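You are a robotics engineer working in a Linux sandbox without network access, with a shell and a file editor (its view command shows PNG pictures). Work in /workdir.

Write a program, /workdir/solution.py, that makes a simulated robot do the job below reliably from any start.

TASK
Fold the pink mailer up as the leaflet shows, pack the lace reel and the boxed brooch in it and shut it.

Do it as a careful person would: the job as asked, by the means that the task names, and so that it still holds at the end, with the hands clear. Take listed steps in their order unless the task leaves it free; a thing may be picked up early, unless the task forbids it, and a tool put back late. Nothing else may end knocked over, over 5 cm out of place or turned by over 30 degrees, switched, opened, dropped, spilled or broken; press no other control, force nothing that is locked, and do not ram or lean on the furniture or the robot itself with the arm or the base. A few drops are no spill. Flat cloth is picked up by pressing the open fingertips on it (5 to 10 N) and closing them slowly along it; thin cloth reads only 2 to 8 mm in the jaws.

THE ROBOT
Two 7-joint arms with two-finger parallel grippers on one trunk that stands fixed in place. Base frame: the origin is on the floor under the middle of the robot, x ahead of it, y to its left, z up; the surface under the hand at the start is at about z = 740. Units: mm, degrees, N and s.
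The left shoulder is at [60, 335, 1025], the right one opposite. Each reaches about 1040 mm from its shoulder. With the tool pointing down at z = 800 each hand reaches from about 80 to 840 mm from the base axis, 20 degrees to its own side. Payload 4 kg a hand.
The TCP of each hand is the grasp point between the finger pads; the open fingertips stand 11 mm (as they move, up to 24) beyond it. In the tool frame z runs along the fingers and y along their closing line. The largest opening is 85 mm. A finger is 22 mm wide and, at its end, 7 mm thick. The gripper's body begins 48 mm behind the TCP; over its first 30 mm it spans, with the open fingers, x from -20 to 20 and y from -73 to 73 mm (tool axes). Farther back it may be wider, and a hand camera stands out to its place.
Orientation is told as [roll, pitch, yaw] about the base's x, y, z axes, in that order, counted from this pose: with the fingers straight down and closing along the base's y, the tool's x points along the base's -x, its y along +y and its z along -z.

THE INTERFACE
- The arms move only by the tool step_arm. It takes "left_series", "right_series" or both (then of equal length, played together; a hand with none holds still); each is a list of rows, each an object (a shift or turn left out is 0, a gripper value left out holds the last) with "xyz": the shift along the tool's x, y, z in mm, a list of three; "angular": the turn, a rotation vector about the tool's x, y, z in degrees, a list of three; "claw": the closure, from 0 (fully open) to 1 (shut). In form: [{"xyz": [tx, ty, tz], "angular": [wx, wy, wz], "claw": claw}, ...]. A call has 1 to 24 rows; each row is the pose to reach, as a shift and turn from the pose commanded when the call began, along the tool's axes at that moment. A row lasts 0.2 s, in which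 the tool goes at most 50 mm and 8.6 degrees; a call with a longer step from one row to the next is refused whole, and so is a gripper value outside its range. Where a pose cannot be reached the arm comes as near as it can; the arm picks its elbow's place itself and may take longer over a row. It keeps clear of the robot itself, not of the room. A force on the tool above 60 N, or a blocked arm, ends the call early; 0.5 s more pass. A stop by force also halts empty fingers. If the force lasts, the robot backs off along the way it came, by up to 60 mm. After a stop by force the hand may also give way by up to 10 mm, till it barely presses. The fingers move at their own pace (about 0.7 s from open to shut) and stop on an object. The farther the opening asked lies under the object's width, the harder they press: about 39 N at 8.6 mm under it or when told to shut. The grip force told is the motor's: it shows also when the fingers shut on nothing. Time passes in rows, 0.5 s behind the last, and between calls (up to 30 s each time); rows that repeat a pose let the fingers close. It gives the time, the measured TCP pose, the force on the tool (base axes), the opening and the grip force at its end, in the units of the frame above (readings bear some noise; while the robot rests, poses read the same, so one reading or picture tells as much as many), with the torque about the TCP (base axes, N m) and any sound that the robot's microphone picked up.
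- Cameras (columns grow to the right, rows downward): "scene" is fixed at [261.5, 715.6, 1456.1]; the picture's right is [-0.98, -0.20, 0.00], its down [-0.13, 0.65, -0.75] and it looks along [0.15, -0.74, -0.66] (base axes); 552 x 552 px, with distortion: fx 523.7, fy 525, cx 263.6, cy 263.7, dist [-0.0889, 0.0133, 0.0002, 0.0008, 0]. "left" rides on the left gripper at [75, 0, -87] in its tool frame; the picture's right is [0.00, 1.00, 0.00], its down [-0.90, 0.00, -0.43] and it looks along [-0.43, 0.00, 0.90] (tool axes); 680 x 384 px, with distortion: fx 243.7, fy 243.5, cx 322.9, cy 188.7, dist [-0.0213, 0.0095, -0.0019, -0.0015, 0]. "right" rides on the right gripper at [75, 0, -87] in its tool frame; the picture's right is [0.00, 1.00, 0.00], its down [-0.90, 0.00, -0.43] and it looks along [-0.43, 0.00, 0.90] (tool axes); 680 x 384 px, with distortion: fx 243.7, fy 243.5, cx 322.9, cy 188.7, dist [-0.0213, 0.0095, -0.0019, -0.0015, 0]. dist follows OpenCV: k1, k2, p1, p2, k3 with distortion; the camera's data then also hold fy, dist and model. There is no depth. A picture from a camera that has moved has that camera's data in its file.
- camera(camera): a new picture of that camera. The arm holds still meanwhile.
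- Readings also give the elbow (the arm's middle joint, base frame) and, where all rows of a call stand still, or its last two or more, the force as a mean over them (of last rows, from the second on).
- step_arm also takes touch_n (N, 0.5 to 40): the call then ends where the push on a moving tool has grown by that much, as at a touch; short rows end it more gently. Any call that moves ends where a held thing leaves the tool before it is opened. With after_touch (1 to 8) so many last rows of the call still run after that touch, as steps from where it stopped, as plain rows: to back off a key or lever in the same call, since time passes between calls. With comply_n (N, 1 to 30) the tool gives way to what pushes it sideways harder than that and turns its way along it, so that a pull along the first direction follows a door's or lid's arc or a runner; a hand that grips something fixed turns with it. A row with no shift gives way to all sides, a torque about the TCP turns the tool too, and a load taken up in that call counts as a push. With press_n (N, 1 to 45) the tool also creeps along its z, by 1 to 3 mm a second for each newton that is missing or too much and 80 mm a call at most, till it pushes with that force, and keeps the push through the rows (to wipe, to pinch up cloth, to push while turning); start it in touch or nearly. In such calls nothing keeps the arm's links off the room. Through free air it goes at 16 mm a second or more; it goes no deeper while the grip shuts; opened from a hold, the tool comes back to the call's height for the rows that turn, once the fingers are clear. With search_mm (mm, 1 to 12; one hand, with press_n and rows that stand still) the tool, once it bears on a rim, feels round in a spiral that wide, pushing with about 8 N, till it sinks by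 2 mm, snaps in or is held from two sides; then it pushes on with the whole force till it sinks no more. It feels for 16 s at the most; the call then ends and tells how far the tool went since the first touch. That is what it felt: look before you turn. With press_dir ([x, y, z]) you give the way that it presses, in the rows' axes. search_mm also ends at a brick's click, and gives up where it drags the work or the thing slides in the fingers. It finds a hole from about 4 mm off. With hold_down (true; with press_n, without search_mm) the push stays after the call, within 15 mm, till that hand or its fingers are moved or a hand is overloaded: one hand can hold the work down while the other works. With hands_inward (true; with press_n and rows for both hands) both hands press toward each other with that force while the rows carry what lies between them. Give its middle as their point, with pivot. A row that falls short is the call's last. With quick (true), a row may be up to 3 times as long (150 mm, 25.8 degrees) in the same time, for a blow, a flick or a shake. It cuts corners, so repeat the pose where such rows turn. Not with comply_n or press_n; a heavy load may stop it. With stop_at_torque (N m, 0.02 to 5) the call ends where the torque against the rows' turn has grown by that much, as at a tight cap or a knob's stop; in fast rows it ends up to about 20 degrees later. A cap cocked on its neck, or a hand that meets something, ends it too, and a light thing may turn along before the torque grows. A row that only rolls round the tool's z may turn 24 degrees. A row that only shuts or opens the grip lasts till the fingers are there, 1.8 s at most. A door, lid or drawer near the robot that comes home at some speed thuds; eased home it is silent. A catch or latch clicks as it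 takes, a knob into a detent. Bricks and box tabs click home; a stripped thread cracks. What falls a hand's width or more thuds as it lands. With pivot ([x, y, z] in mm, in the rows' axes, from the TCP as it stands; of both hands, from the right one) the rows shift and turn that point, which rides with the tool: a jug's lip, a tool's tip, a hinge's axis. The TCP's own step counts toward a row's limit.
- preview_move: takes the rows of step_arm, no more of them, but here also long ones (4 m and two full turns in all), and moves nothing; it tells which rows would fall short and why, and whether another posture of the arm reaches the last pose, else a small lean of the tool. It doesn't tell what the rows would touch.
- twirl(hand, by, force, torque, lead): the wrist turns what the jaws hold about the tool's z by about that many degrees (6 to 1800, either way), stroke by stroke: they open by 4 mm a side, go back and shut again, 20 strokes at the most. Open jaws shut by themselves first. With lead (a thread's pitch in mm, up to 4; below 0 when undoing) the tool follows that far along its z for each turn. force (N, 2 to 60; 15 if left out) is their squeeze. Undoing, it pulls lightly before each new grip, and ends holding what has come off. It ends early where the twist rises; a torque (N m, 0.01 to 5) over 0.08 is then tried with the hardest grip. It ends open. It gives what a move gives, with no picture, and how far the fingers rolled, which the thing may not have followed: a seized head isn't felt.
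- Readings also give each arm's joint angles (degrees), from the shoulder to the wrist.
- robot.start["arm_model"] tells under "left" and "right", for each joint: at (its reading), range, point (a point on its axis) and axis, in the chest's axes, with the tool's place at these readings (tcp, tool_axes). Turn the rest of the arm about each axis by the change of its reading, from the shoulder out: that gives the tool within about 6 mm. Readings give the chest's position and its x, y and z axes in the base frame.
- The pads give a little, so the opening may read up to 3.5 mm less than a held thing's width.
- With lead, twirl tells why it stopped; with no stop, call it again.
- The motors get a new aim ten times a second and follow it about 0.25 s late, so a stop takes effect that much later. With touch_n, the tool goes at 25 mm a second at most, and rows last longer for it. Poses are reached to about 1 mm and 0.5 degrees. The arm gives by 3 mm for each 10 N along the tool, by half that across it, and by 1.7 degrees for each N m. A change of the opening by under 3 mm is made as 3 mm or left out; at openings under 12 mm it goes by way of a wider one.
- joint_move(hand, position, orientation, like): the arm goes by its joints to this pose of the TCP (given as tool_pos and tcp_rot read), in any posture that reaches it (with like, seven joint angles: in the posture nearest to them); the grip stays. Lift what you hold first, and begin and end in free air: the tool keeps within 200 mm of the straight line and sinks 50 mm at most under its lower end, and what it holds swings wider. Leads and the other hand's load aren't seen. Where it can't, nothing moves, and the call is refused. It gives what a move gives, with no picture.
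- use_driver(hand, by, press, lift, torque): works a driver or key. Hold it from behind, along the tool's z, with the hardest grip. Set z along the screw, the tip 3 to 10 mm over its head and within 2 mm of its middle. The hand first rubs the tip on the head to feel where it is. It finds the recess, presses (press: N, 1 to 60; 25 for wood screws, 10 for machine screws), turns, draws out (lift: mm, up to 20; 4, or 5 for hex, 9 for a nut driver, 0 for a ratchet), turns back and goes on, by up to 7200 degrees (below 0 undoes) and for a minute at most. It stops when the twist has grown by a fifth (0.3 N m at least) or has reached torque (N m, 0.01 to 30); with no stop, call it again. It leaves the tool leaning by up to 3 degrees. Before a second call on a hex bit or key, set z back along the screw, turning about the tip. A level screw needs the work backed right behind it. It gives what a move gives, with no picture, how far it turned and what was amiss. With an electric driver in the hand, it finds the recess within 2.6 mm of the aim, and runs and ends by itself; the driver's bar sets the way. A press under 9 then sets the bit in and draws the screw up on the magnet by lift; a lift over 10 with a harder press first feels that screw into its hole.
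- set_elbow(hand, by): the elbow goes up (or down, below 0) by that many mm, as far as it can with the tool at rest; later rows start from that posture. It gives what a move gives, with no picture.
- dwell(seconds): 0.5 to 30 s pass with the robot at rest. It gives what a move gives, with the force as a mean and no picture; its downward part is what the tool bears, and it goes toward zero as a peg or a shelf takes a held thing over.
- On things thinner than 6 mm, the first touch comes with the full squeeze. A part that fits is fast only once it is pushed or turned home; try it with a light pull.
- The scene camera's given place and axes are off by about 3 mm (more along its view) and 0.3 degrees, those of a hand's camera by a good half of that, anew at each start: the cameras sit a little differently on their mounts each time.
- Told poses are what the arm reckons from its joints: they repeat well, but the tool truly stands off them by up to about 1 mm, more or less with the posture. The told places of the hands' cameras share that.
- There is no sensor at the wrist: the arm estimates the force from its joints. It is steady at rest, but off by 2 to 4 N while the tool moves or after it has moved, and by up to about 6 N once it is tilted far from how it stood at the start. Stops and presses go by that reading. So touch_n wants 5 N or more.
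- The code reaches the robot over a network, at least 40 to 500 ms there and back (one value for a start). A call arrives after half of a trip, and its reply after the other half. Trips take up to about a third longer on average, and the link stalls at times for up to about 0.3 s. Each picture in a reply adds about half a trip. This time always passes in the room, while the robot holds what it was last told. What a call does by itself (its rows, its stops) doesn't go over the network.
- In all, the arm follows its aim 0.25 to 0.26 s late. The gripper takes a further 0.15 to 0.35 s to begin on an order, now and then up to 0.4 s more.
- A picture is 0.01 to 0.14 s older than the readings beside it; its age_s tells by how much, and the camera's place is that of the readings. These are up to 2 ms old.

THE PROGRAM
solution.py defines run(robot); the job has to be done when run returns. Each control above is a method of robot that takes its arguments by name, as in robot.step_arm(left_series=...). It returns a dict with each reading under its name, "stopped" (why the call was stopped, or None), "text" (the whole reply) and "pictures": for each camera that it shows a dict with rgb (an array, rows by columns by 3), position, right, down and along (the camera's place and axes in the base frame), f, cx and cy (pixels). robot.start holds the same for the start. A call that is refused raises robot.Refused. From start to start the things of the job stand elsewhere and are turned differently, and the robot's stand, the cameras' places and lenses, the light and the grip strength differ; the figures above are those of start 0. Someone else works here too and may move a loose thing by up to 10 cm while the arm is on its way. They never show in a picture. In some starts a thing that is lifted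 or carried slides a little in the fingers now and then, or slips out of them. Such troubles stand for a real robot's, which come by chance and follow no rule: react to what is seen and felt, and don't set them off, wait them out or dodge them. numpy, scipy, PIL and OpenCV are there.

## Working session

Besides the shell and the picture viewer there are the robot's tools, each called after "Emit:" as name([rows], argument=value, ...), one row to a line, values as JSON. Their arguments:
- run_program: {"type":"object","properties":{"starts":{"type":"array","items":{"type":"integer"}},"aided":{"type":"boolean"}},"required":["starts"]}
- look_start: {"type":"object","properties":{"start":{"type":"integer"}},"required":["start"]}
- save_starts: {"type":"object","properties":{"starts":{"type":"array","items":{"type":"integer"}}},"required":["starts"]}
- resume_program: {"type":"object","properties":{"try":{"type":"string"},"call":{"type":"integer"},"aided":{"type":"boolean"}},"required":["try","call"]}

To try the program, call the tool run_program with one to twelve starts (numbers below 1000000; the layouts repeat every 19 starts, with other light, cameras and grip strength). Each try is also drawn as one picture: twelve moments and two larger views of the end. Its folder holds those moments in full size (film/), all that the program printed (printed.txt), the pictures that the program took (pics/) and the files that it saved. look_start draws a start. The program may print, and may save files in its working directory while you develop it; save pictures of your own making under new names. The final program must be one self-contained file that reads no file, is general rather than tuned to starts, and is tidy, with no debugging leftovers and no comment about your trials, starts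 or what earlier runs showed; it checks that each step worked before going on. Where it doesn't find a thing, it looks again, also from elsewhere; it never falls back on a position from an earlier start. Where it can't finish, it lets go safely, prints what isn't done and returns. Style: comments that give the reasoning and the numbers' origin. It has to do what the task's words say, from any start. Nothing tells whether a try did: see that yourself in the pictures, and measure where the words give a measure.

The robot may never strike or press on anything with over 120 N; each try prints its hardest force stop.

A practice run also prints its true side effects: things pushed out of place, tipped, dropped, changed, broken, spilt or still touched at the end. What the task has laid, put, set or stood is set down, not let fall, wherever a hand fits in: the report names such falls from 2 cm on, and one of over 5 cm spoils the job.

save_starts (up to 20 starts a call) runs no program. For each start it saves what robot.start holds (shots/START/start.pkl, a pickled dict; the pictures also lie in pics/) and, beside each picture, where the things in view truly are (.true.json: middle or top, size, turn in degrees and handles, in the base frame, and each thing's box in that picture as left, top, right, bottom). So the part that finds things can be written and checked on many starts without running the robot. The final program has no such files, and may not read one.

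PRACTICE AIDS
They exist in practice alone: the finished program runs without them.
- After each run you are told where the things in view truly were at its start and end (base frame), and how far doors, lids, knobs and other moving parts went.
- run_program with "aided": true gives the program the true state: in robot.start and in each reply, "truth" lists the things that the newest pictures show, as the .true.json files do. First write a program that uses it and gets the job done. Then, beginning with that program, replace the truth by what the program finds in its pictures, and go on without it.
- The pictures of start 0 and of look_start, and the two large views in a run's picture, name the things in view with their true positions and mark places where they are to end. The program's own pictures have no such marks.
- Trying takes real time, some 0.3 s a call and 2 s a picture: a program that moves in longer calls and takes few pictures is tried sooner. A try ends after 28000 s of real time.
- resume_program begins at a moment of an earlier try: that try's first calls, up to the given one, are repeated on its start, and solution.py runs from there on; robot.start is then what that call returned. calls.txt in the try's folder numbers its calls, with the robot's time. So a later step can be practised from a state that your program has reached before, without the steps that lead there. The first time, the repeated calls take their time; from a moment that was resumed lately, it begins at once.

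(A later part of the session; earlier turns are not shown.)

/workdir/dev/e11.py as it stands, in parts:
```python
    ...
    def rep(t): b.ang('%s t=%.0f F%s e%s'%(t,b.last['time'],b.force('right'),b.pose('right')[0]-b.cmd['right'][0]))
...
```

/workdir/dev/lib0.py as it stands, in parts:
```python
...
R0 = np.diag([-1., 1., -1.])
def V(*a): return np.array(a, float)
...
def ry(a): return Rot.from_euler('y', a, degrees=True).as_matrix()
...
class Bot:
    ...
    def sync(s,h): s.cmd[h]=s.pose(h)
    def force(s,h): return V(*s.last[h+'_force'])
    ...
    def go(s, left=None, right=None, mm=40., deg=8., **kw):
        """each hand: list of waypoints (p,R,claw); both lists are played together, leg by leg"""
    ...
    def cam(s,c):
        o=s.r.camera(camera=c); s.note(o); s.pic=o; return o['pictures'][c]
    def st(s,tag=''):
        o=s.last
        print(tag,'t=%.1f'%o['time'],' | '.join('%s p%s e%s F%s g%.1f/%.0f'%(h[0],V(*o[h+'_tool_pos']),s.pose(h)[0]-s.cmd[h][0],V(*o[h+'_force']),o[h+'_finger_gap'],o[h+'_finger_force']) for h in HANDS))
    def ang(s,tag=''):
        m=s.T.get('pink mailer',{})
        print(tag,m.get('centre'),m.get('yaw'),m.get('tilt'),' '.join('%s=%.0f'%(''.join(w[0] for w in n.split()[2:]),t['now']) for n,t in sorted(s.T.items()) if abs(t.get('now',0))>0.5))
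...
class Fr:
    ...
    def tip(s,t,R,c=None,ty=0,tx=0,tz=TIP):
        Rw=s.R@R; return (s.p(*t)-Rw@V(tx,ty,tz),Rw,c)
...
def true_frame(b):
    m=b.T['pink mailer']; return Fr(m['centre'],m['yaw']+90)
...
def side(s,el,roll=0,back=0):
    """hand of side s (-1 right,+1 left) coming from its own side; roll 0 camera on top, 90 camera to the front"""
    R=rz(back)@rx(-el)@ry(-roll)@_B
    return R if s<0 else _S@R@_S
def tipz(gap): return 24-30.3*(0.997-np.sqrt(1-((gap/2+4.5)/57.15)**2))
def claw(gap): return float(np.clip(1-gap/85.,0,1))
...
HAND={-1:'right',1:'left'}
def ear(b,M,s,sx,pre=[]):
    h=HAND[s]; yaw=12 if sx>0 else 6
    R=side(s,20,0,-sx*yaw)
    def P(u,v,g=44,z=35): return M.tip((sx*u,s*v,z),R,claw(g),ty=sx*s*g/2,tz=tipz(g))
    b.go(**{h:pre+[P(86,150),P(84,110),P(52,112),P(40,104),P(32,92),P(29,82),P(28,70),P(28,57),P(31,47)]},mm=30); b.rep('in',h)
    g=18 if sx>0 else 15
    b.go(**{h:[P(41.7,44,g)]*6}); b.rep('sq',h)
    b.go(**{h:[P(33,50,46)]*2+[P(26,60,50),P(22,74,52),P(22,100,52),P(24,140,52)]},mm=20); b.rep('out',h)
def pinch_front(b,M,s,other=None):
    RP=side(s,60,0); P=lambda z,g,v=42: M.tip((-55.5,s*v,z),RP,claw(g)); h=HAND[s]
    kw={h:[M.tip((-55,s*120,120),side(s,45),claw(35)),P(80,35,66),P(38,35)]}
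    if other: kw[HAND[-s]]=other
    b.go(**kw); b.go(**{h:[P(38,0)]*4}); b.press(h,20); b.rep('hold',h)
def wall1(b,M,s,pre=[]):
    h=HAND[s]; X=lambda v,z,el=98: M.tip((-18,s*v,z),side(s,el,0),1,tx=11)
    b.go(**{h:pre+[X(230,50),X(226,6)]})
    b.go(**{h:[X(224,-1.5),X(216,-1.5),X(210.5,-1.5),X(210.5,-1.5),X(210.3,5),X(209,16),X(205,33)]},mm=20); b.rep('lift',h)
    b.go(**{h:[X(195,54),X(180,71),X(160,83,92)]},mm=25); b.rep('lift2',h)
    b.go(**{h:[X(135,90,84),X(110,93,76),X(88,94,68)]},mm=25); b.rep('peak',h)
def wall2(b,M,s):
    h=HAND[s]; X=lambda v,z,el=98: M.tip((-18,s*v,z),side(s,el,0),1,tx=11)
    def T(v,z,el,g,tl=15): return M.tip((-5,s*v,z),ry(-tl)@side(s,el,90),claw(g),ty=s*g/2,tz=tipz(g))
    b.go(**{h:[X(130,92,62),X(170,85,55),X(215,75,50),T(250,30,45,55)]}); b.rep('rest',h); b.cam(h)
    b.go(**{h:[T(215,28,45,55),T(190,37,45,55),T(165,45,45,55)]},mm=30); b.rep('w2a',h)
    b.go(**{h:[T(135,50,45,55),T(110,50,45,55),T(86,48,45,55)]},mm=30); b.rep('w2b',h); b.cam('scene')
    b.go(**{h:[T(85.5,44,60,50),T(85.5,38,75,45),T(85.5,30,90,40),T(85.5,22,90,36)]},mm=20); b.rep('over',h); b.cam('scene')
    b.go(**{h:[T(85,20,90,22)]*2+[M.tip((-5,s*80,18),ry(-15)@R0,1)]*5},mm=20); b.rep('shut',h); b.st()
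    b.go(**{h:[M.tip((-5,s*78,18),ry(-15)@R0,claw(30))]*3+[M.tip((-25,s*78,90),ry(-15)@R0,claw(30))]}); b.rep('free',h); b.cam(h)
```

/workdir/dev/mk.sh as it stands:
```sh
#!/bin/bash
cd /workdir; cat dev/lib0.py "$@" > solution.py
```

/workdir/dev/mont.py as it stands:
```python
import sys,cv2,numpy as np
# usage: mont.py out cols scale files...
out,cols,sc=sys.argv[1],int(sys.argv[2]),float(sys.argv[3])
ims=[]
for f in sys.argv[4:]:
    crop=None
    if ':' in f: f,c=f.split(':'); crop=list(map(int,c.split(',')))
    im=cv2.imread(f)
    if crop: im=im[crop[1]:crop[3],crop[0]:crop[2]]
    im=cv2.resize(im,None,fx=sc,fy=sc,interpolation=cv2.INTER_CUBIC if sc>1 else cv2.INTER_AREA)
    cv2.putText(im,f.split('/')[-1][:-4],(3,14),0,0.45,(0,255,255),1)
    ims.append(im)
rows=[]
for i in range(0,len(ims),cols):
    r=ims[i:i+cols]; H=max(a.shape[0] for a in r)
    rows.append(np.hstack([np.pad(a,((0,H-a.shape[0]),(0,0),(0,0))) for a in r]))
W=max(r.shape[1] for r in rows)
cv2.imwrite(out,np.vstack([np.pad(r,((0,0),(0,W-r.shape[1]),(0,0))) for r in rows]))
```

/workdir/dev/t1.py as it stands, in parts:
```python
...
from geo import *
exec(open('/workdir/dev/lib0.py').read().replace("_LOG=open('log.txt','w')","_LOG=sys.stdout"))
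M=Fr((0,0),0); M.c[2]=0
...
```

```bash
cd /workdir; dev/L
```

```text
/workdir/runs/023_start0
 [457.0, -13.0, 741.0] -90.0 0 bw=74 fw=81 lbe=-5 liw=1 llw=-5 lwt=-1 l=15 rbe=-2
in t=109 F[-0.7  0.4  5.9] e[-0.1 -1.   0.1] [457.0, -13.0, 741.0] -90.0 0 bw=74 fw=81 lbe=-5 liw=1 llw=-6 lwt=-1 l=12 rbe=140
sq t=112 F[2.  0.  4.3] e[ 1.7 -1.8  0.5] [457.0, -13.0, 741.0] -90.0 0 bw=89 fw=81 lbe=-5 liw=1 llw=-10 lwt=-1 l=9 rbe=170
out t=115 F[-0.2  2.6  3.6] e[ 0.1 -0.7  0.7] [457.0, -14.0, 741.0] -90.0 0 bw=74 fw=81 lbe=-5 liw=1 llw=-6 lwt=-1 l=9 rbe=92
in t=120 F[-0.6 -1.8  1.2] e[ 1.2 -3.   0. ] [461.0, -12.0, 741.0] -89.0 0 bw=74 fw=80 lbe=-5 liw=1 llw=-6 low=1 lwt=-1 l=12 rbe=92 rfe=112 rwt=1
sq t=122 F[-1.4 -2.7  4.3] e[ 1.4 -2.   1.1] [461.0, -12.0, 741.0] -89.0 0 bw=74 fw=84 lbe=-5 liw=1 llw=-6 low=1 lwt=-1 l=12 rbe=92 rfe=124 rwt=1
out t=124 F[-1.   2.8  4. ] e[-0.  -0.8  0.9] [461.0, -12.0, 741.0] -89.0 0 bw=74 fw=81 lbe=-5 liw=1 llw=-6 low=1 lwt=-1 l=12 rbe=92 rfe=66 rwt=1
hold t=133 F[-1.5 -4.2 21. ] e[0. 0. 0.] [456.0, -10.0, 742.0] -89.0 0 bw=73 fw=90 lbe=-5 liw=1 llw=-6 lwt=-1 l=13 rbe=92 rfe=66 rwt=1
in t=137 F[0.4 4.1 0. ] e[-0.  -0.1  0.1] [456.0, -10.0, 741.0] -89.0 0 bw=76 fw=90 lbe=141 liw=1 llw=-6 lwt=-1 l=13 rbe=92 rfe=66 row=1 rwt=1
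  stopped: stopped in row 5 (left hand): the held thing left the tool; the commanded pose is now the 
sq t=140 F[ 1.5  3.9 -0.6] e[0.  0.6 0.4] [456.0, -10.0, 741.0] -89.0 0 bw=92 fw=90 lbe=171 liw=1 llw=-6 lwt=-1 l=15 rbe=92 rfe=66 row=1 rwt=1
out t=142 F[ 1.4  2.7 -0.5] e[-0.4  0.2 -0.6] [456.0, -10.0, 742.0] -89.0 0 bw=78 fw=90 lbe=95 liw=1 llw=-6 lwt=-1 l=15 rbe=92 rfe=66 row=1 rwt=1
in t=146 F[ 1.3  4.3 -0.9] e[0.6 0.  0. ] [457.0, -10.0, 742.0] -89.0 0 bw=78 fw=90 lbe=95 lfe=154 liw=1 llw=-6 lwt=-1 l=14 rbe=92 rfe=66 row=1 rwt=1
sq t=149 F[0.1 2.1 0.3] e[ 0.  -0.  -0.6] [456.0, -10.0, 742.0] -89.0 0 bw=78 fw=90 lbe=95 lfe=170 liw=1 llw=-6 lwt=-1 l=14 rbe=92 rfe=66 row=1 rwt=1
out t=151 F[ 0.7  3.8 -0.3] e[ 0.4  0.7 -0.6] [456.0, -9.0, 742.0] -89.0 0 bw=78 fw=90 lbe=95 lfe=93 liw=1 llw=-6 lwt=-1 l=14 rbe=92 rfe=66 row=1 rwt=1
lift t=157 F[-0.1  5.2  0. ] e[-0.2  2.9 -0.4] [456.0, -9.0, 742.0] -89.0 0 bw=78 fw=90 lbe=95 lfe=93 liw=11 llw=-6 low=4 lwt=11 l=14 rbe=92 rfe=66 row=1 rwt=1
lift2 t=158 F[-0.2  1.5  0.6] e[-0.1  0.2 -0.2] [457.0, -9.0, 742.0] -89.0 0 bw=78 fw=90 lbe=95 lfe=93 liw=2 llw=-6 lwt=14 l=14 rbe=92 rfe=66 row=1 rwt=1
peak t=160 F[-0.2  1.1  0.8] e[0.4 0.4 0.5] [457.0, -9.0, 742.0] -89.0 0 bw=78 fw=90 lbe=95 lfe=93 liw=2 llw=-6 lwt=14 l=14 rbe=92 rfe=66 row=1 rwt=1
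rest t=165 F[-0.2  2.6 -0.7] e[ 0.4  0.4 -0.4] [457.0, -9.0, 742.0] -89.0 0 bw=78 fw=90 lbe=95 lfe=93 liw=2 llw=-6 lwt=14 l=14 rbe=92 rfe=66 row=1 rwt=1
w2a t=167 F[-0.4  2.9 -0.3] e[ 0.1 -0.2  0.2] [457.0, -9.0, 742.0] -89.0 0 bw=78 fw=90 lbe=95 lfe=93 liw=2 llw=-6 lwt=14 l=14 rbe=92 rfe=66 row=1 rwt=1
w2b t=169 F[-0.3  4.   0.4] e[ 0.6 -0.6  0. ] [457.0, -9.0, 742.0] -89.0 0 bw=78 fw=90 lbe=95 lfe=93 liw=2 llw=-6 lwt=14 l=14 rbe=92 rfe=66 row=1 rwt=1
over t=172 F[-0.6  0.6  0.9] e[ 0.6 -0.3  0.1] [457.0, -9.0, 742.0] -89.0 0 bw=78 fw=90 lbe=95 lfe=93 liw=2 llw=-6 lwt=14 l=14 rbe=92 rfe=66 row=1 rwt=1
shut t=174 F[0.  1.6 4.5] e[0.5 0.3 0.3] [457.0, -9.0, 742.0] -89.0 0 bw=78 fw=90 lbe=95 lfe=90 liw=2 llw=-6 lwt=14 l=14 rbe=92 rfe=66 row=1 rwt=1
 t=174.4 l p[443.9  71.1 781.5] e[0.5 0.3 0.3] F[0.  1.6 4.5] g2.9/33 | r p[406.3 -64.2 797.6] e[ 0.6  1.2 -1.5] F[-0.6 -0.4 19.4] g2.9/35
free t=176 F[-0.1  0.9  1. ] e[ 0.4 -0.1 -0.4] [457.0, -9.0, 742.0] -89.0 0 bw=78 fw=90 lbe=95 lfe=90 liw=2 llw=-6 lwt=14 l=14 rbe=92 rfe=66 row=1 rwt=1
```

```bash
cd /workdir; sed -n 53,62p runs/023_start0/calls.txt; cat > dev/e15.py <<'E'
def run(robot):
    b=Bot(robot); b.cam('scene'); M=true_frame(b); rep=b.rep; b.ang()
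    s=-1;sx=-1;h='right'
    R=side(s,20,0,6)
    def P(u,v,g=44,z=35): return M.tip((sx*u,s*v,z),R,claw(g),ty=sx*s*g/2,tz=tipz(g))
    b.go(right=[P(86,150),P(84,110)])
    for w in [P(52,112),P(40,104),P(32,92),P(29,82),P(28,70),P(28,57)]:
        b.go(right=w); b.rep('w'); b.cam(h)
E
dev/mk.sh dev/e15.py
```

```text
53 104.1 s step_arm
54 104.5 s camera
55 108.8 s step_arm
56 111.6 s step_arm
57 115.0 s step_arm
58 119.8 s step_arm
59 121.8 s step_arm
60 124.5 s step_arm
61 125.7 s step_arm
62 129.4 s step_arm
```

Emit:
resume_program(try="runs/023_start0", call=57, aided=true)

```text
start 0: the program ran to its end; ended at 128 s after 14 calls; force stops 0; side effects: mailer is still touched; mailer right front ear is still touched; picture: runs/024_start0/film.png
truly, at the start (base frame, mm): pink mailer middle [376.0, -24.0, 741.0], turned -91.0 degrees; lace reel middle [366.0, 316.0, 749.0], turned -76.0 degrees; pink mailer inside top [380.0, -24.0, 743.0], turned -91.0 degrees; boxed brooch middle [427.0, -339.0, 749.0], turned 124.0 degrees; pink mailer right back ear middle [455.0, -128.0, 741.0], turned to 0.0 degrees (shut 90.0, open 0.0); pink mailer right inner wall middle [373.0, -208.0, 741.0], turned to -0.0 degrees (shut 90.0, open 0.0); pink mailer right lid wing middle [538.0, -122.0, 741.0], turned to 0.0 degrees (shut 90.0, open 0.0); pink mailer right wall top middle [373.0, -174.0, 741.0], turned to -0.0 degrees (shut 90.0, open 0.0); pink mailer left inner wall middle [379.0, 160.0, 741.0], turned to -0.0 degrees (shut 90.0, open 0.0); pink mailer left wall top middle [378.0, 126.0, 741.0], turned to -0.0 degrees (shut 90.0, open 0.0); pink mailer left back ear middle [459.0, 77.0, 741.0], turned to 0.0 degrees (shut 90.0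, open 0.0); pink mailer left outer wall middle [378.0, 91.0, 741.0], turned to -0.0 degrees (shut 90.0, open 0.0); pink mailer right outer wall middle [374.0, -139.0, 741.0], turned to -0.0 degrees (shut 90.0, open 0.0); pink mailer left lid wing middle [542.0, 68.0, 741.0], turned to 0.0 degrees (shut 90.0, open 0.0); pink mailer left front ear middle [296.0, 80.0, 741.0], turned to -0.0 degrees (shut 90.0, open 0.0); pink mailer back wall middle [459.0, -26.0, 741.0], turned to -0.0 degrees (shut 90.0, open 0.0)
truly, at the end (base frame, mm): pink mailer middle [459.0, -14.0, 741.0], turned -90.0 degrees; lace reel middle [366.0, 316.0, 749.0], turned -76.0 degrees; pink mailer inside top [463.0, -14.0, 743.0], turned -90.0 degrees; boxed brooch middle [427.0, -339.0, 749.0], turned 124.0 degrees; pink mailer right front ear middle [416.0, -78.0, 775.0], turned to 134.2 degrees (shut 90.0, open 0.0); pink mailer left outer wall middle [458.0, 101.0, 742.0], turned to 1.0 degrees (shut 90.0, open 0.0); pink mailer left front ear middle [399.0, 89.0, 771.0], turned to -0.5 degrees (shut 90.0, open 0.0); pink mailer left back ear middle [520.0, 89.0, 770.0], turned to -5.3 degrees (shut 90.0, open 0.0); pink mailer right outer wall middle [459.0, -129.0, 741.0], turned to -0.0 degrees (shut 90.0, open 0.0); pink mailer front wall middle [400.0, -14.0, 772.0], turned to 75.5 degrees (shut 90.0, open 0.0); pink mailer back wall middle [519.0, -13.0, 772.0], turned to 74.1 degrees (shut 90.0, open 0.0); pink mailer right back ear middle [497.0, -93.0, 777.0], turned to 92.0 degrees (shut 90.0, open 0.0); pink mailer left wall top middle [458.0, 136.0, 743.0], turned to -0.9 degrees (shut 90.0, open 0.0); pink mailer right wall top middle [460.0, -163.0, 742.0], turned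 to 1.3 degrees (shut 90.0, open 0.0); pink mailer left lid wing middle [532.0, 82.0, 852.0], turned to -5.5 degrees (shut 90.0, open 0.0); pink mailer left inner wall middle [458.0, 170.0, 743.0], turned to 0.8 degrees (shut 90.0, open 0.0)
truly, parts that move: pink mailer right back ear turns from 90 (shut) to 0 (open) degrees: 0 at the start, -1.7 to 170.5 on the way, 92 at the end; pink mailer right inner wall turns from 90 (shut) to 0 (open) degrees: -0 at the start, -0 to -0 on the way, 0 at the end; pink mailer right lid wing turns from 90 (shut) to 0 (open) degrees: 0 at the start, 0 to 0.1 on the way, 0 at the end; pink mailer right wall top turns from 90 (shut) to 0 (open) degrees: -0 at the start, -0 to 2 on the way, 1.3 at the end; pink mailer left inner wall turns from 90 (shut) to 0 (open) degrees: -0 at the start, -0 to 0.8 on the way, 0.8 at the end; pink mailer left wall top turns from 90 (shut) to 0 (open) degrees: -0 at the start, -0.9 to -0 on the way, -0.9 at the end; pink mailer left back ear turns from 90 (shut) to 0 (open) degrees: 0 at the start, -5.3 to 0 on the way, -5.3 at the end; pink mailer left outer wall turns from 90 (shut) to 0 (open) degrees: -0 at the start, -0 to 1.6 on the way, 1 at the end
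```

```bash
cd /workdir; dev/L; d=$(ls -d runs/* | tail -1); python3 dev/mont.py v/a.png 3 1.5 $(for f in $d/pics/*right.png; do echo $f:170,20,470,280; done)
```

```text
/workdir/runs/024_start0
 [457.0, -14.0, 741.0] -90.0 0 bw=74 fw=81 lbe=-5 lwt=-1 rbe=92
w t=119 F[-2.6  2.1  3.7] e[-0.1  0.5  0.1] [457.0, -14.0, 741.0] -90.0 0 bw=74 fw=94 lbe=-5 liw=1 lwt=-1 l=12 rbe=92 rfe=18
w t=120 F[-5.1 -2.8  3.9] e[-0.2 -1.5  1.3] [458.0, -14.0, 742.0] -90.0 0 bw=74 fw=97 lbe=-5 liw=1 llw=-6 low=1 lwt=-1 l=12 rbe=92 rfe=27 row=-1 rwt=1
w t=122 F[-6.3 -5.1  7.3] e[-0.8 -2.1  1.7] [458.0, -14.0, 743.0] -90.0 1 bw=74 fw=99 lbe=-5 liw=1 llw=-6 low=1 lwt=-1 l=12 rbe=92 rfe=32 row=-3 rwt=2
w t=123 F[-4.4 -4.7  6.9] e[-0.  -3.9  1.8] [459.0, -14.0, 742.0] -90.0 0 bw=74 fw=95 lbe=-5 liw=1 llw=-6 low=2 lwt=-1 l=12 rbe=92 rfe=42 row=-2 rwt=2
w t=125 F[-1.6 -2.4  3.8] e[ 1.8 -1.9  0.9] [459.0, -14.0, 741.0] -90.0 0 bw=74 fw=90 lbe=-5 liw=1 llw=-6 low=1 lwt=-1 l=12 rbe=92 rfe=84 rwt=1
w t=128 F[-0.8 -1.   4.4] e[ 1.1 -1.1  0.6] [459.0, -14.0, 741.0] -90.0 0 bw=74 fw=80 lbe=-5 liw=1 llw=-6 low=1 lwt=-1 l=12 rbe=92 rfe=124 rwt=1
```

View /workdir/v/a.png

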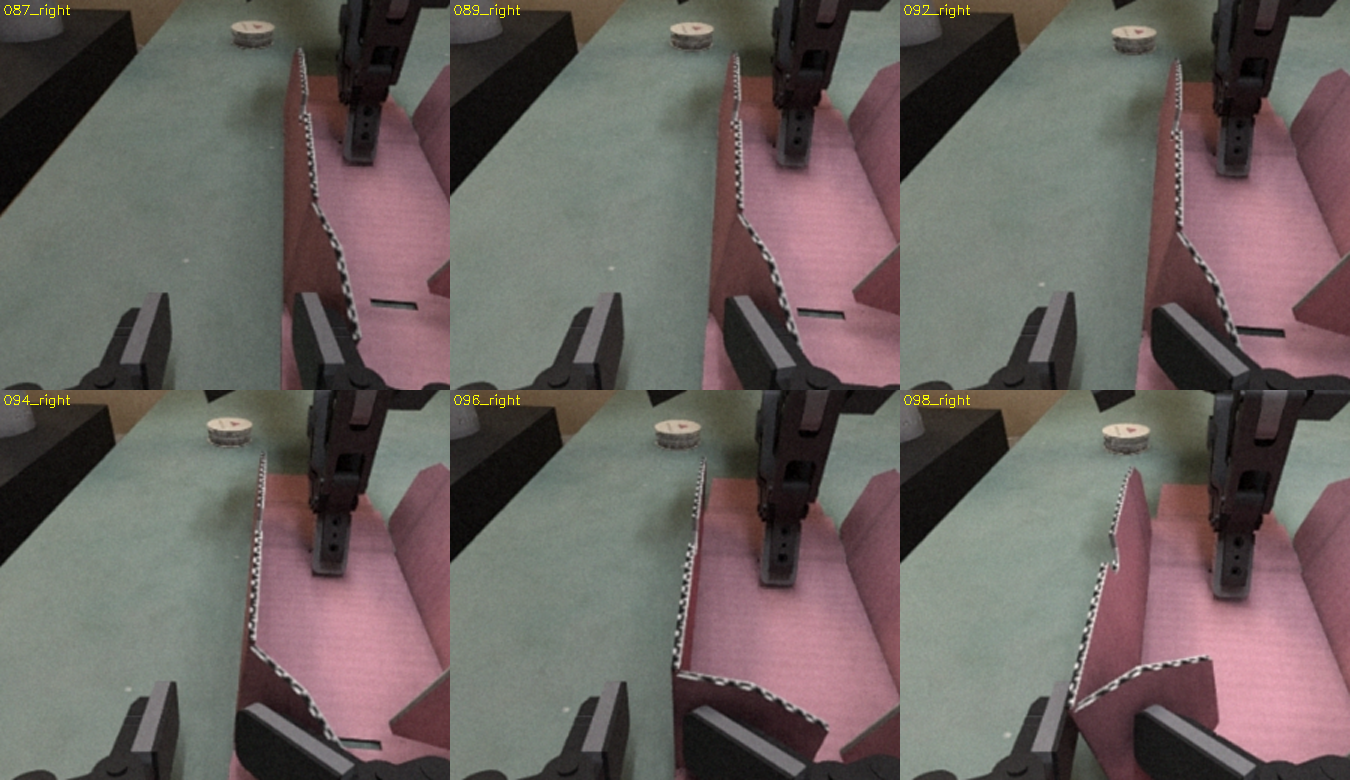

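```bash
cd /workdir
python3 - <<'E'
s=open('/workdir/dev/lib0.py').read()
s=s.replace("R=side(s,20,0,-sx*yaw)","R=side(s,28,0,-sx*yaw)").replace("def P(u,v,g=44,z=35)","def P(u,v,g=44,z=18)")
i=s.index('def wall1('); j=s.index('def wall2(')
s=s[:i]+'''def wall1(b,M,s,pre=[]):
    h=HAND[s]; X=lambda v,z,el=98: M.tip((-18,s*v,z),side(s,el,0),1,tx=11)
    b.go(**{h:pre+[X(230,50),X(226,6)]})
    b.go(**{h:[X(224,-1.5),X(216,-1.5),X(210.5,-1.5),X(210.5,-1.5),X(210.3,5),X(209,16),X(206,28),X(209,22),X(216,14),X(222,6),X(222,2)]},mm=20); b.rep('pass1',h)
    b.go(**{h:[X(211,2),X(204,12),X(192,32),X(175,52),X(155,66,90)]},mm=20); b.rep('lift2',h)
    b.go(**{h:[X(130,78,84),X(108,86,76),X(86,90,68)]},mm=25); b.rep('peak',h)
'''+s[j:]
s=s.replace("T(250,30,45,55)]","T(250,28,38,50)]").replace("[T(215,28,45,55),T(190,37,45,55),T(165,45,45,55)]","[T(215,25,38,50),T(190,33,38,50),T(165,42,38,50)]").replace("[T(135,50,45,55),T(110,50,45,55),T(86,48,45,55)]","[T(135,46,38,50),T(110,47,38,50),T(86,46,38,50)]")
open('/workdir/dev/lib0.py','w').write(s)
E
cat > dev/e16.py <<'E'
def run(robot):
    b=Bot(robot); b.cam('scene'); M=true_frame(b); rep=b.rep; b.ang()
    b.go(left=(b.cmd['left'][0]+V(0,25,85),None)); b.sync('left')
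    pinch_front(b,M,1); M=true_frame(b)
    ear(b,M,-1,-1)
    RP=side(1,60,0); b.go(left=[(None,None,claw(35))]*3+[M.tip((-55.5,66,90),RP,claw(35))]); b.sync('left')
    pinch_front(b,M,-1,[M.tip((-30,170,90),side(1,45,0),claw(44)),M.tip((60,170,45),side(1,28,0),claw(44))]); M=true_frame(b)
    ear(b,M,1,1); ear(b,M,1,-1); M=true_frame(b)
    wall1(b,M,1); b.cam('scene'); wall2(b,M,1)
E
dev/mk.sh dev/e16.py
```

```text
(no output)
```

Emit:
resume_program(try="runs/023_start0", call=57, aided=true)

```text
start 0: the program ran to its end; ended at 187 s after 33 calls; force stops 0; side effects: mailer front is still touched; picture: runs/025_start0/film.png
truly, at the start (base frame, mm): pink mailer middle [376.0, -24.0, 741.0], turned -91.0 degrees; lace reel middle [366.0, 316.0, 749.0], turned -76.0 degrees; pink mailer inside top [380.0, -24.0, 743.0], turned -91.0 degrees; boxed brooch middle [427.0, -339.0, 749.0], turned 124.0 degrees; pink mailer right back ear middle [455.0, -128.0, 741.0], turned to 0.0 degrees (shut 90.0, open 0.0); pink mailer right inner wall middle [373.0, -208.0, 741.0], turned to -0.0 degrees (shut 90.0, open 0.0); pink mailer right lid wing middle [538.0, -122.0, 741.0], turned to 0.0 degrees (shut 90.0, open 0.0); pink mailer right wall top middle [373.0, -174.0, 741.0], turned to -0.0 degrees (shut 90.0, open 0.0); pink mailer left inner wall middle [379.0, 160.0, 741.0], turned to -0.0 degrees (shut 90.0, open 0.0); pink mailer left wall top middle [378.0, 126.0, 741.0], turned to -0.0 degrees (shut 90.0, open 0.0); pink mailer left back ear middle [459.0, 77.0, 741.0], turned to 0.0 degrees (shut 90.0, open 0.0); pink mailer left outer wall middle [378.0, 91.0, 741.0], turned to -0.0 degrees (shut 90.0, open 0.0);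 pink mailer right outer wall middle [374.0, -139.0, 741.0], turned to -0.0 degrees (shut 90.0, open 0.0); pink mailer left lid wing middle [542.0, 68.0, 741.0], turned to 0.0 degrees (shut 90.0, open 0.0); pink mailer left front ear middle [296.0, 80.0, 741.0], turned to -0.0 degrees (shut 90.0, open 0.0); pink mailer back wall middle [459.0, -26.0, 741.0], turned to -0.0 degrees (shut 90.0, open 0.0)
truly, at the end (base frame, mm): pink mailer middle [450.0, -13.0, 742.0], turned -90.0 degrees; lace reel middle [366.0, 316.0, 749.0], turned -76.0 degrees; pink mailer inside top [454.0, -13.0, 743.0], turned -90.0 degrees; pink mailer right front ear middle [421.0, -92.0, 772.0], turned to 92.3 degrees (shut 90.0, open 0.0); pink mailer front wall middle [399.0, -13.0, 773.0], turned to 89.7 degrees (shut 90.0, open 0.0); pink mailer left front ear middle [422.0, 67.0, 772.0], turned to 89.8 degrees (shut 90.0, open 0.0); pink mailer left lid wing middle [508.0, 82.0, 853.0], turned to -3.2 degrees (shut 90.0, open 0.0); pink mailer right back ear middle [484.0, -92.0, 775.0], turned to 92.0 degrees (shut 90.0, open 0.0); pink mailer right outer wall middle [450.0, -128.0, 742.0], turned to 0.5 degrees (shut 90.0, open 0.0); pink mailer left back ear middle [485.0, 68.0, 775.0], turned to 87.3 degrees (shut 90.0, open 0.0); pink mailer lid middle [506.0, -13.0, 853.0], turned to 16.6 degrees (shut 90.0, open 0.0); pink mailer left inner wall middle [451.0, 149.0, 771.0], turned to 73.1 degrees (shut 90.0, open 0.0); pink mailer left outer wall middle [451.0, 102.0, 742.0], turned to 0.0 degrees (shut 90.0, open 0.0); pink mailer back wall middle [507.0, -13.0, 773.0], turned to 80.3 degrees (shut 90.0, open 0.0); pink mailer right wall top middle [450.0, -163.0, 742.0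], turned to 0.1 degrees (shut 90.0, open 0.0); pink mailer right lid wing middle [506.0, -108.0, 853.0], turned to 0.0 degrees (shut 90.0, open 0.0)
truly, parts that move: pink mailer right back ear turns from 90 (shut) to 0 (open) degrees: 0 at the start, -1.7 to 170.5 on the way, 92 at the end; pink mailer right inner wall turns from 90 (shut) to 0 (open) degrees: -0 at the start, -0 to -0 on the way, -0 at the end; pink mailer right lid wing turns from 90 (shut) to 0 (open) degrees: 0 at the start, 0 to 0.1 on the way, 0 at the end; pink mailer right wall top turns from 90 (shut) to 0 (open) degrees: -0 at the start, -0 to 0.1 on the way, 0.1 at the end; pink mailer left inner wall turns from 90 (shut) to 0 (open) degrees: -0 at the start, -0 to 135.6 on the way, 73.1 at the end; pink mailer left wall top turns from 90 (shut) to 0 (open) degrees: -0 at the start, -0.9 to 7.3 on the way, 0.7 at the end; pink mailer left back ear turns from 90 (shut) to 0 (open) degrees: 0 at the start, -5.3 to 161.8 on the way, 87.3 at the end; pink mailer left outer wall turns from 90 (shut) to 0 (open) degrees: -0 at the start, -0 to 7.1 on the way, 0 at the end
```

```bash
cd /workdir; dev/L; d=$(ls -d runs/* | tail -1); ls $d/pics/*.png
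```

```text
/workdir/runs/025_start0
 [457.0, -14.0, 741.0] -90.0 0 bw=74 fw=81 lbe=-5 lwt=-1 rbe=92
hold t=125 F[-1.   2.5 19.8] e[0. 0. 0.] [453.0, -12.0, 742.0] -90.0 0 bw=73 fw=90 lbe=-5 lwt=-1 l=12 rbe=92
in t=129 F[-0.1  0.2  2. ] e[0.8 0.2 0.1] [454.0, -12.0, 742.0] -90.0 0 bw=73 fw=90 lbe=-5 lwt=-1 l=13 rbe=92 rfe=155
sq t=132 F[-0.7  2.   2.6] e[0.8 0.4 0.2] [454.0, -12.0, 742.0] -90.0 0 bw=73 fw=90 lbe=-5 lwt=-1 l=13 rbe=92 rfe=169
out t=134 F[-0.6  2.8  2.3] e[ 0.3  0.8 -0.1] [454.0, -12.0, 742.0] -90.0 0 bw=73 fw=90 lbe=-5 lwt=-1 l=13 rbe=92 rfe=92
hold t=143 F[-1.8 -3.4 19.9] e[0. 0. 0.] [449.0, -13.0, 742.0] -90.0 0 bw=72 fw=90 lbe=-5 liw=1 lwt=-1 l=13 rbe=92 rfe=92
in t=146 F[ 0.  13.6  3.1] e[1.1 4.2 2. ] [454.0, -17.0, 741.0] -93.0 0 bw=86 fw=90 lbe=138 liw=1 lwt=-1 l=20 rbe=92 rfe=92
sq t=148 F[ 5.1 15.1  7.6] e[6.4 5.4 3.2] [454.0, -17.0, 741.0] -93.0 0 bw=90 fw=90 lbe=162 liw=1 lwt=-1 l=12 rbe=92 rfe=92
out t=151 F[ 0.7  3.6 -0.7] e[-0.2 -0.1 -0. ] [452.0, -15.0, 742.0] -91.0 0 bw=81 fw=90 lbe=87 liw=1 lwt=-1 l=12 rbe=92 rfe=92
in t=155 F[ 0.9  3.8 -1.7] e[ 0.6 -0.4  0.4] [451.0, -14.0, 742.0] -91.0 0 bw=81 fw=90 lbe=87 lfe=157 liw=1 lwt=-1 l=17 rbe=92 rfe=92
sq t=157 F[1.4 4.  0.2] e[ 0.4 -0.2  0.3] [451.0, -13.0, 742.0] -90.0 0 bw=81 fw=90 lbe=87 lfe=172 liw=1 lwt=-1 l=17 rbe=92 rfe=92
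out t=159 F[-0.4  1.8 -1.3] e[0.7 0.2 0.3] [450.0, -12.0, 742.0] -90.0 0 bw=81 fw=90 lbe=87 lfe=93 liw=1 lwt=-1 l=17 rbe=92 rfe=92
pass1 t=166 F[-0.4  0.4  0.1] e[ 0.9 -0.7 -0.8] [450.0, -12.0, 742.0] -90.0 0 bw=81 fw=90 lbe=87 lfe=93 liw=1 lwt=1 l=17 rbe=92 rfe=92
lift2 t=168 F[ 0.1  0.6 -0.8] e[ 0.8 -0.4  0.4] [450.0, -14.0, 742.0] -90.0 0 bw=80 fw=90 lbe=87 lfe=93 liw=32 l=17 rbe=92 rfe=92
peak t=169 F[-0.1  1.9 -0.8] e[ 0.2 -0.8  0.2] [450.0, -14.0, 742.0] -90.0 0 bw=80 fw=90 lbe=87 lfe=93 liw=32 l=17 rbe=92 rfe=92
rest t=175 F[-0.3  2.7 -0.6] e[ 1.7  0.2 -0.9] [450.0, -14.0, 742.0] -90.0 0 bw=80 fw=90 lbe=87 lfe=93 liw=32 llw=-3 l=17 rbe=92 rfe=92
w2a t=177 F[ 0.7  6.2 -0.8] e[ 0.6  0.3 -0.2] [450.0, -14.0, 742.0] -90.0 0 bw=80 fw=90 lbe=87 lfe=93 liw=55 llw=-3 low=7 lwt=7 l=17 rbe=92 rfe=92
w2b t=179 F[-0.9  4.   1.9] e[ 0.3 -1.3  0.7] [450.0, -14.0, 741.0] -90.0 0 bw=80 fw=90 lbe=87 lfe=93 liw=136 llw=-3 lwt=7 l=17 rbe=92 rfe=92
over t=182 F[0.3 0.  0.8] e[ 0.4 -0.2  0.1] [450.0, -13.0, 742.0] -90.0 0 bw=80 fw=90 lbe=87 lfe=93 liw=73 llw=-3 lwt=1 l=17 rbe=92 rfe=92
shut t=184 F[ 0.9 -0.2  3.1] e[ 0.9 -0.8  0.9] [450.0, -13.0, 742.0] -90.0 0 bw=80 fw=90 lbe=87 lfe=90 liw=73 llw=-3 lwt=1 l=17 rbe=92 rfe=92
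 t=184.4 l p[439.7  67.2 782.1] e[ 0.9 -0.8  0.9] F[ 0.9 -0.2  3.1] g2.9/33 | r p[398.9 -64.9 797.6] e[ 0.6  0.3 -1.5] F[-1.  -3.6 19.9] g2.9/34
free t=186 F[ 0.  -0.2  0.4] e[ 0.3 -0.3  0.4] [450.0, -13.0, 742.0] -90.0 0 bw=80 fw=90 lbe=87 lfe=90 liw=73 llw=-3 lwt=1 l=17 rbe=92 rfe=92
runs/025_start0/pics/084_scene.png
runs/025_start0/pics/112_scene.png
runs/025_start0/pics/114_left.png
runs/025_start0/pics/117_scene.png
runs/025_start0/pics/119_scene.png
runs/025_start0/pics/122_left.png
```

```bash
cd /workdir
python3 - <<'E'
s=open('/workdir/dev/lib0.py').read()
i=s.index('def ear('); j=s.index('def pinch_front(')
s=s[:i]+'''CORN=[V(i*11,j*7,0) for i in (1,-1) for j in (1,-1)]+[V(i*11,j*13,-6) for i in (1,-1) for j in (1,-1)]
def ear(b,M,s,sx,pre=[]):
    h=HAND[s]; R=side(s,28,0,-sx*(16 if sx>0 else 10))
    def P(a,r):
        a=np.radians(a); u=V(-sx*np.sin(a),s*np.cos(a),0); n=V(-sx*np.cos(a),-s*np.sin(a),0)
        c=max((R@k for k in CORN),key=lambda c:c@n)
        t=V(sx*53,s*79.8,0)+r*u-1.4*n-c; t[2]=17
        return M.tip(t,R,1)
    Q=lambda u,v,z=17: M.tip((sx*u,s*v,z),R,1)
    b.go(**{h:pre+[Q(84,150,25),Q(82,114)]+[P(a,r) for a,r in ((10,40),(35,39),(60,37),(85,35),(110,34),(130,33),(150,32),(171,32))]},mm=30); b.rep('in',h)
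    b.go(**{h:[P(a,r) for a,r in ((171,32),(150,32),(125,33),(100,34))]+[Q(22,105),Q(22,145,22)]},mm=30); b.rep('out',h)
'''+s[j:]
s=s.replace("M.tip((-55.5,s*v,z),RP,claw(g))","M.tip((-51.8,s*v,z),RP,claw(g))")
i=s.index('def wall1('); j=s.index('def wall2(')
s=s[:i]+'''def wall1(b,M,s,pre=[]):
    h=HAND[s]; X=lambda v,z,el=98: M.tip((-28,s*v,z),side(s,el,0),1,tx=11)
    A=lambda a,r,el: X(83.2+r*np.cos(np.radians(a)),1.4+r*np.sin(np.radians(a)),el)
    b.go(**{h:pre+[X(230,50),X(226,6)]})
    b.go(**{h:[X(224,-1.5),X(216,-1.5),X(207.5,-1.5),X(207.5,-1.5),X(207.3,5),X(206,12),X(202.5,22),X(195,33,95),X(184,42,88),X(172,47,80),X(161,49,72)]},mm=20); b.rep('lift',h)
    b.go(**{h:[A(45,90.5,66),A(60,89.5,60)]},mm=20); b.rep('arc',h)
    b.go(**{h:[A(75,88.5,55),A(90,88,50),A(105,87.5,45),A(118,87,45)]},mm=25); b.rep('peak',h)
'''+s[j:]
s=s.replace("h=HAND[s]; X=lambda v,z,el=98: M.tip((-18,s*v,z),side(s,el,0),1,tx=11)\n    def T","h=HAND[s]; X=lambda v,z,el=98: M.tip((-28,s*v,z),side(s,el,0),1,tx=11)\n    def T")
s=s.replace("[X(130,92,62),X(170,85,55),X(215,75,50),T(250,28,38,50)]","[X(83,90,45),X(125,85,42),X(160,80,40),T(205,36,38,50)]").replace("[T(215,25,38,50),T(190,33,38,50),T(165,42,38,50)]","[T(165,42,38,50)]")
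open('/workdir/dev/lib0.py','w').write(s)
E
cat > dev/e17.py <<'E'
def run(robot):
    b=Bot(robot); b.cam('scene'); M=true_frame(b); rep=b.rep; b.ang()
    b.go(left=(b.cmd['left'][0]+V(0,25,85),None)); b.sync('left')
    pinch_front(b,M,1,[M.tip((-60,-170,120),side(-1,50,30),1),M.tip((-84,-170,50),side(-1,30,0),1)]); M=true_frame(b)
    ear(b,M,-1,-1); ear(b,M,-1,1)
    RP=side(1,60,0); b.go(left=[(None,None,claw(35))]*3+[M.tip((-55.5,66,90),RP,claw(35))]); b.sync('left')
    pinch_front(b,M,-1,[M.tip((-60,170,110),side(1,45,0),1),M.tip((-84,170,45),side(1,28,0),1)]); M=true_frame(b)
    ear(b,M,1,-1); ear(b,M,1,1); M=true_frame(b)
    wall1(b,M,1); b.cam('scene'); wall2(b,M,1)
E
dev/mk.sh dev/e17.py
```

```text
(no output)
```

Emit:
resume_program(try="runs/022_start0", call=53, aided=true)

```text
start 0: the program ran to its end; ended at 174 s after 32 calls; force stops 0; side effects: mailer front is still touched; picture: runs/026_start0/film.png
truly, at the start (base frame, mm): pink mailer middle [376.0, -24.0, 741.0], turned -91.0 degrees; lace reel middle [366.0, 316.0, 749.0], turned -76.0 degrees; pink mailer inside top [380.0, -24.0, 743.0], turned -91.0 degrees; boxed brooch middle [427.0, -339.0, 749.0], turned 124.0 degrees; pink mailer right back ear middle [455.0, -128.0, 741.0], turned to 0.0 degrees (shut 90.0, open 0.0); pink mailer right inner wall middle [373.0, -208.0, 741.0], turned to -0.0 degrees (shut 90.0, open 0.0); pink mailer right lid wing middle [538.0, -122.0, 741.0], turned to 0.0 degrees (shut 90.0, open 0.0); pink mailer right wall top middle [373.0, -174.0, 741.0], turned to -0.0 degrees (shut 90.0, open 0.0); pink mailer left inner wall middle [379.0, 160.0, 741.0], turned to -0.0 degrees (shut 90.0, open 0.0); pink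 mailer left wall top middle [378.0, 126.0, 741.0], turned to -0.0 degrees (shut 90.0, open 0.0); pink mailer left back ear middle [459.0, 77.0, 741.0], turned to 0.0 degrees (shut 90.0, open 0.0); pink mailer left outer wall middle [378.0, 91.0, 741.0], turned to -0.0 degrees (shut 90.0, open 0.0); pink mailer right outer wall middle [374.0, -139.0, 741.0], turned to -0.0 degrees (shut 90.0, open 0.0); pink mailer left lid wing middle [542.0, 68.0, 741.0], turned to 0.0 degrees (shut 90.0, open 0.0); pink mailer left front ear middle [296.0, 80.0, 741.0], turned to -0.0 degrees (shut 90.0, open 0.0); pink mailer back wall middle [459.0, -26.0, 741.0], turned to -0.0 degrees (shut 90.0, open 0.0)
truly, at the end (base frame, mm): pink mailer middle [457.0, -10.0, 742.0], turned -90.0 degrees; lace reel middle [366.0, 316.0, 749.0], turned -76.0 degrees; pink mailer inside top [461.0, -10.0, 743.0], turned -90.0 degrees; pink mailer right front ear middle [429.0, -91.0, 772.0], turned to 88.0 degrees (shut 90.0, open 0.0); pink mailer left inner wall middle [457.0, 88.0, 813.0], turned to 71.6 degrees (shut 90.0, open 0.0); pink mailer front wall middle [406.0, -10.0, 773.0], turned to 89.6 degrees (shut 90.0, open 0.0); pink mailer left front ear middle [428.0, 70.0, 772.0], turned to 89.0 degrees (shut 90.0, open 0.0); pink mailer left wall top middle [457.0, 114.0, 794.0], turned to 25.7 degrees (shut 90.0, open 0.0); pink mailer left outer wall middle [457.0, 93.0, 766.0], turned to 51.2 degrees (shut 90.0, open 0.0); pink mailer right back ear middle [497.0, -93.0, 777.0], turned to 81.1 degrees (shut 90.0, open 0.0); pink mailer right outer wall middle [458.0, -125.0, 742.0], turned to 0.4 degrees (shut 90.0, open 0.0); pink mailer left back ear middle [496.0, 73.0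, 777.0], turned to 81.4 degrees (shut 90.0, open 0.0); pink mailer left lid wing middle [531.0, 85.0, 852.0], turned to -5.3 degrees (shut 90.0, open 0.0); pink mailer right wall top middle [458.0, -160.0, 742.0], turned to 0.1 degrees (shut 90.0, open 0.0); pink mailer back wall middle [518.0, -10.0, 772.0], turned to 73.1 degrees (shut 90.0, open 0.0); pink mailer lid middle [529.0, -10.0, 852.0], turned to 14.9 degrees (shut 90.0, open 0.0)
truly, parts that move: pink mailer right back ear turns from 90 (shut) to 0 (open) degrees: 0 at the start, -1.8 to 156.9 on the way, 81.1 at the end; pink mailer right inner wall turns from 90 (shut) to 0 (open) degrees: -0 at the start, -0 to -0 on the way, -0 at the end; pink mailer right lid wing turns from 90 (shut) to 0 (open) degrees: 0 at the start, 0 to 0.1 on the way, 0 at the end; pink mailer right wall top turns from 90 (shut) to 0 (open) degrees: -0 at the start, -0 to 0.1 on the way, 0.1 at the end; pink mailer left inner wall turns from 90 (shut) to 0 (open) degrees: -0 at the start, -0 to 128.5 on the way, 71.6 at the end; pink mailer left wall top turns from 90 (shut) to 0 (open) degrees: -0 at the start, -0.9 to 54.9 on the way, 25.7 at the end; pink mailer left back ear turns from 90 (shut) to 0 (open) degrees: 0 at the start, -5.3 to 155.8 on the way, 81.4 at the end; pink mailer left outer wall turns from 90 (shut) to 0 (open) degrees: -0 at the start, -0 to 90.5 on the way, 51.2 at the end
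```

```bash
cd /workdir; dev/L; d=$(ls -d runs/* | tail -1); ls $d/pics/*.png
```

```text
/workdir/runs/026_start0
 [457.0, -13.0, 741.0] -90.0 0 bw=74 fw=81 lbe=-5 liw=1 lwt=-1 l=15 rbe=-2
hold t=114 F[-2.7  1.5 20.8] e[0. 0. 0.] [457.0, -11.0, 742.0] -90.0 0 bw=73 fw=90 lbe=-5 liw=1 lwt=-1 l=15 rbe=-2
in t=118 F[1.6 2.8 2.6] e[-0.  -0.2  0.7] [457.0, -11.0, 742.0] -90.0 0 bw=73 fw=90 lbe=-5 liw=1 lwt=-1 l=15 rbe=-2 rfe=169
out t=120 F[-1.   3.5  3.8] e[ 0.3 -0.7  0.7] [457.0, -11.0, 742.0] -90.0 0 bw=73 fw=90 lbe=-5 liw=1 lwt=-1 l=15 rbe=-2 rfe=88
in t=124 F[-1.9 -0.1  5.6] e[0.3 0.3 1. ] [457.0, -12.0, 741.0] -90.0 0 bw=72 fw=90 lbe=-5 liw=1 lwt=-1 l=16 rbe=157 rfe=100
out t=126 F[-1.6  1.9  2.7] e[ 0.3 -1.   0.5] [457.0, -12.0, 742.0] -90.0 0 bw=71 fw=90 lbe=-5 liw=1 lwt=-1 l=16 rbe=81 rfe=88
hold t=135 F[-0.7 -0.7 20.7] e[0. 0. 0.] [456.0, -11.0, 742.0] -90.0 0 bw=71 fw=90 lbe=-5 liw=1 lwt=-1 l=15 rbe=81 rfe=88
in t=138 F[ 1.5  3.2 -1. ] e[-0.7 -0.5  0.4] [456.0, -11.0, 741.0] -90.0 0 bw=71 fw=90 lbe=-5 lfe=172 liw=1 lwt=-1 l=15 rbe=81 rfe=88
out t=141 F[ 0.5  2.5 -2.1] e[-0.6  0.4  0.8] [456.0, -11.0, 742.0] -90.0 0 bw=71 fw=90 lbe=-5 lfe=89 liw=1 lwt=-1 l=15 rbe=81 rfe=88
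in t=145 F[-0.5  2.6  1.5] e[-0.4 -0.2  0.9] [456.0, -11.0, 742.0] -90.0 0 bw=73 fw=90 lbe=156 lfe=102 liw=1 lwt=-1 l=15 rbe=81 rfe=88
out t=147 F[ 0.9  2.9 -0.1] e[-0.7 -0.3  0.8] [456.0, -11.0, 741.0] -90.0 0 bw=73 fw=90 lbe=81 lfe=89 liw=1 lwt=-1 l=15 rbe=81 rfe=88
lift t=153 F[0.1 1.6 0.5] e[-0.6  0.1  0.8] [457.0, -13.0, 742.0] -90.0 0 bw=73 fw=90 lbe=81 lfe=89 liw=61 low=7 lwt=8 l=15 rbe=81 rfe=88
arc t=155 F[ 0.   3.3 -0.7] e[ 0.  -0.4  1. ] [457.0, -13.0, 741.0] -90.0 0 bw=73 fw=90 lbe=81 lfe=89 liw=64 low=34 lwt=10 l=15 rbe=81 rfe=88
peak t=156 F[-1.4  3.1  3.2] e[-0.8 -0.9  1.2] [457.0, -13.0, 741.0] -90.0 0 bw=73 fw=90 lbe=90 lfe=90 liw=100 low=90 lwt=12 l=15 rbe=81 rfe=88
rest t=161 F[-0.3  2.4 -0.3] e[-0.6 -0.1  0.7] [457.0, -12.0, 742.0] -90.0 0 bw=73 fw=90 lbe=81 lfe=89 liw=52 low=44 lwt=1 l=15 rbe=81 rfe=88
w2a t=163 F[ 0.5  3.3 -0.7] e[-0.9 -0.1  0.6] [457.0, -12.0, 742.0] -90.0 0 bw=73 fw=90 lbe=81 lfe=89 liw=52 low=44 lwt=1 l=15 rbe=81 rfe=88
w2b t=165 F[-0.1  2.9  0.2] e[-0.3 -0.2  1.1] [457.0, -12.0, 741.0] -90.0 0 bw=73 fw=90 lbe=89 lfe=89 liw=68 low=89 lwt=4 l=15 rbe=81 rfe=88
over t=168 F[-0.5  1.4  5.2] e[ 0.8 -2.   4.7] [457.0, -12.0, 741.0] -90.0 0 bw=73 fw=90 lbe=90 lfe=90 liw=128 llw=-5 low=90 lwt=18 l=15 rbe=81 rfe=88
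shut t=172 F[0.9 2.3 4.2] e[0.2 0.8 2.4] [457.0, -10.0, 741.0] -90.0 0 bw=73 fw=90 lbe=90 lfe=90 liw=124 llw=-5 low=90 lwt=55 l=15 rbe=81 rfe=88
 t=171.6 l p[445.   69.8 783.6] e[0.2 0.8 2.4] F[0.9 2.3 4.2] g9.6/27 | r p[406.3 -63.7 796.9] e[ 0.8  1.3 -1.9] F[ 0.6  0.8 18.4] g2.9/34
free t=174 F[-1.5 -0.7  0. ] e[-0.2 -0.7  0.2] [457.0, -10.0, 742.0] -90.0 0 bw=73 fw=90 lbe=82 lfe=89 liw=72 llw=-5 low=51 lwt=26 l=15 rbe=81 rfe=88
runs/026_start0/pics/078_scene.png
runs/026_start0/pics/106_scene.png
runs/026_start0/pics/108_left.png
runs/026_start0/pics/111_scene.png
runs/026_start0/pics/113_scene.png
runs/026_start0/pics/116_left.png
```

```bash
cd /workdir
tail -9 runs/026_start0/calls.txt; cat > dev/e18.py <<'E'
def run(robot):
    b=Bot(robot); b.cam('scene'); M=true_frame(b); b.ang(); s=1; h='left'
    P=lambda x,z,tl,g,v=79.5: M.tip((x,s*v,z),ry(-tl)@R0,claw(g) if g else 1)
    b.go(left=[P(-5,20,15,15)]*2+[P(25,30,35,15)]); b.rep('tilt',h); b.st()
    for z in (22,16,12,8):
        b.go(left=P(25,z,35,15)); b.rep('z%d'%z,h)
        if b.force(h)[2]>22: break
    b.cam(h); b.cam('scene')
    b.go(left=[(None,None,1)]*3); b.rep('shut',h); b.st()
    b.go(left=[(None,None,claw(30))]*3+[P(0,80,35,30)]); b.rep('free',h); b.cam(h)
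E
dev/mk.sh dev/e18.py
```

```text
77 161.6 s camera
78 163.0 s step_arm
79 164.7 s step_arm
80 165.0 s camera
81 167.6 s step_arm
82 168.0 s camera
83 171.6 s step_arm
84 173.6 s step_arm
85 174.0 s camera
```

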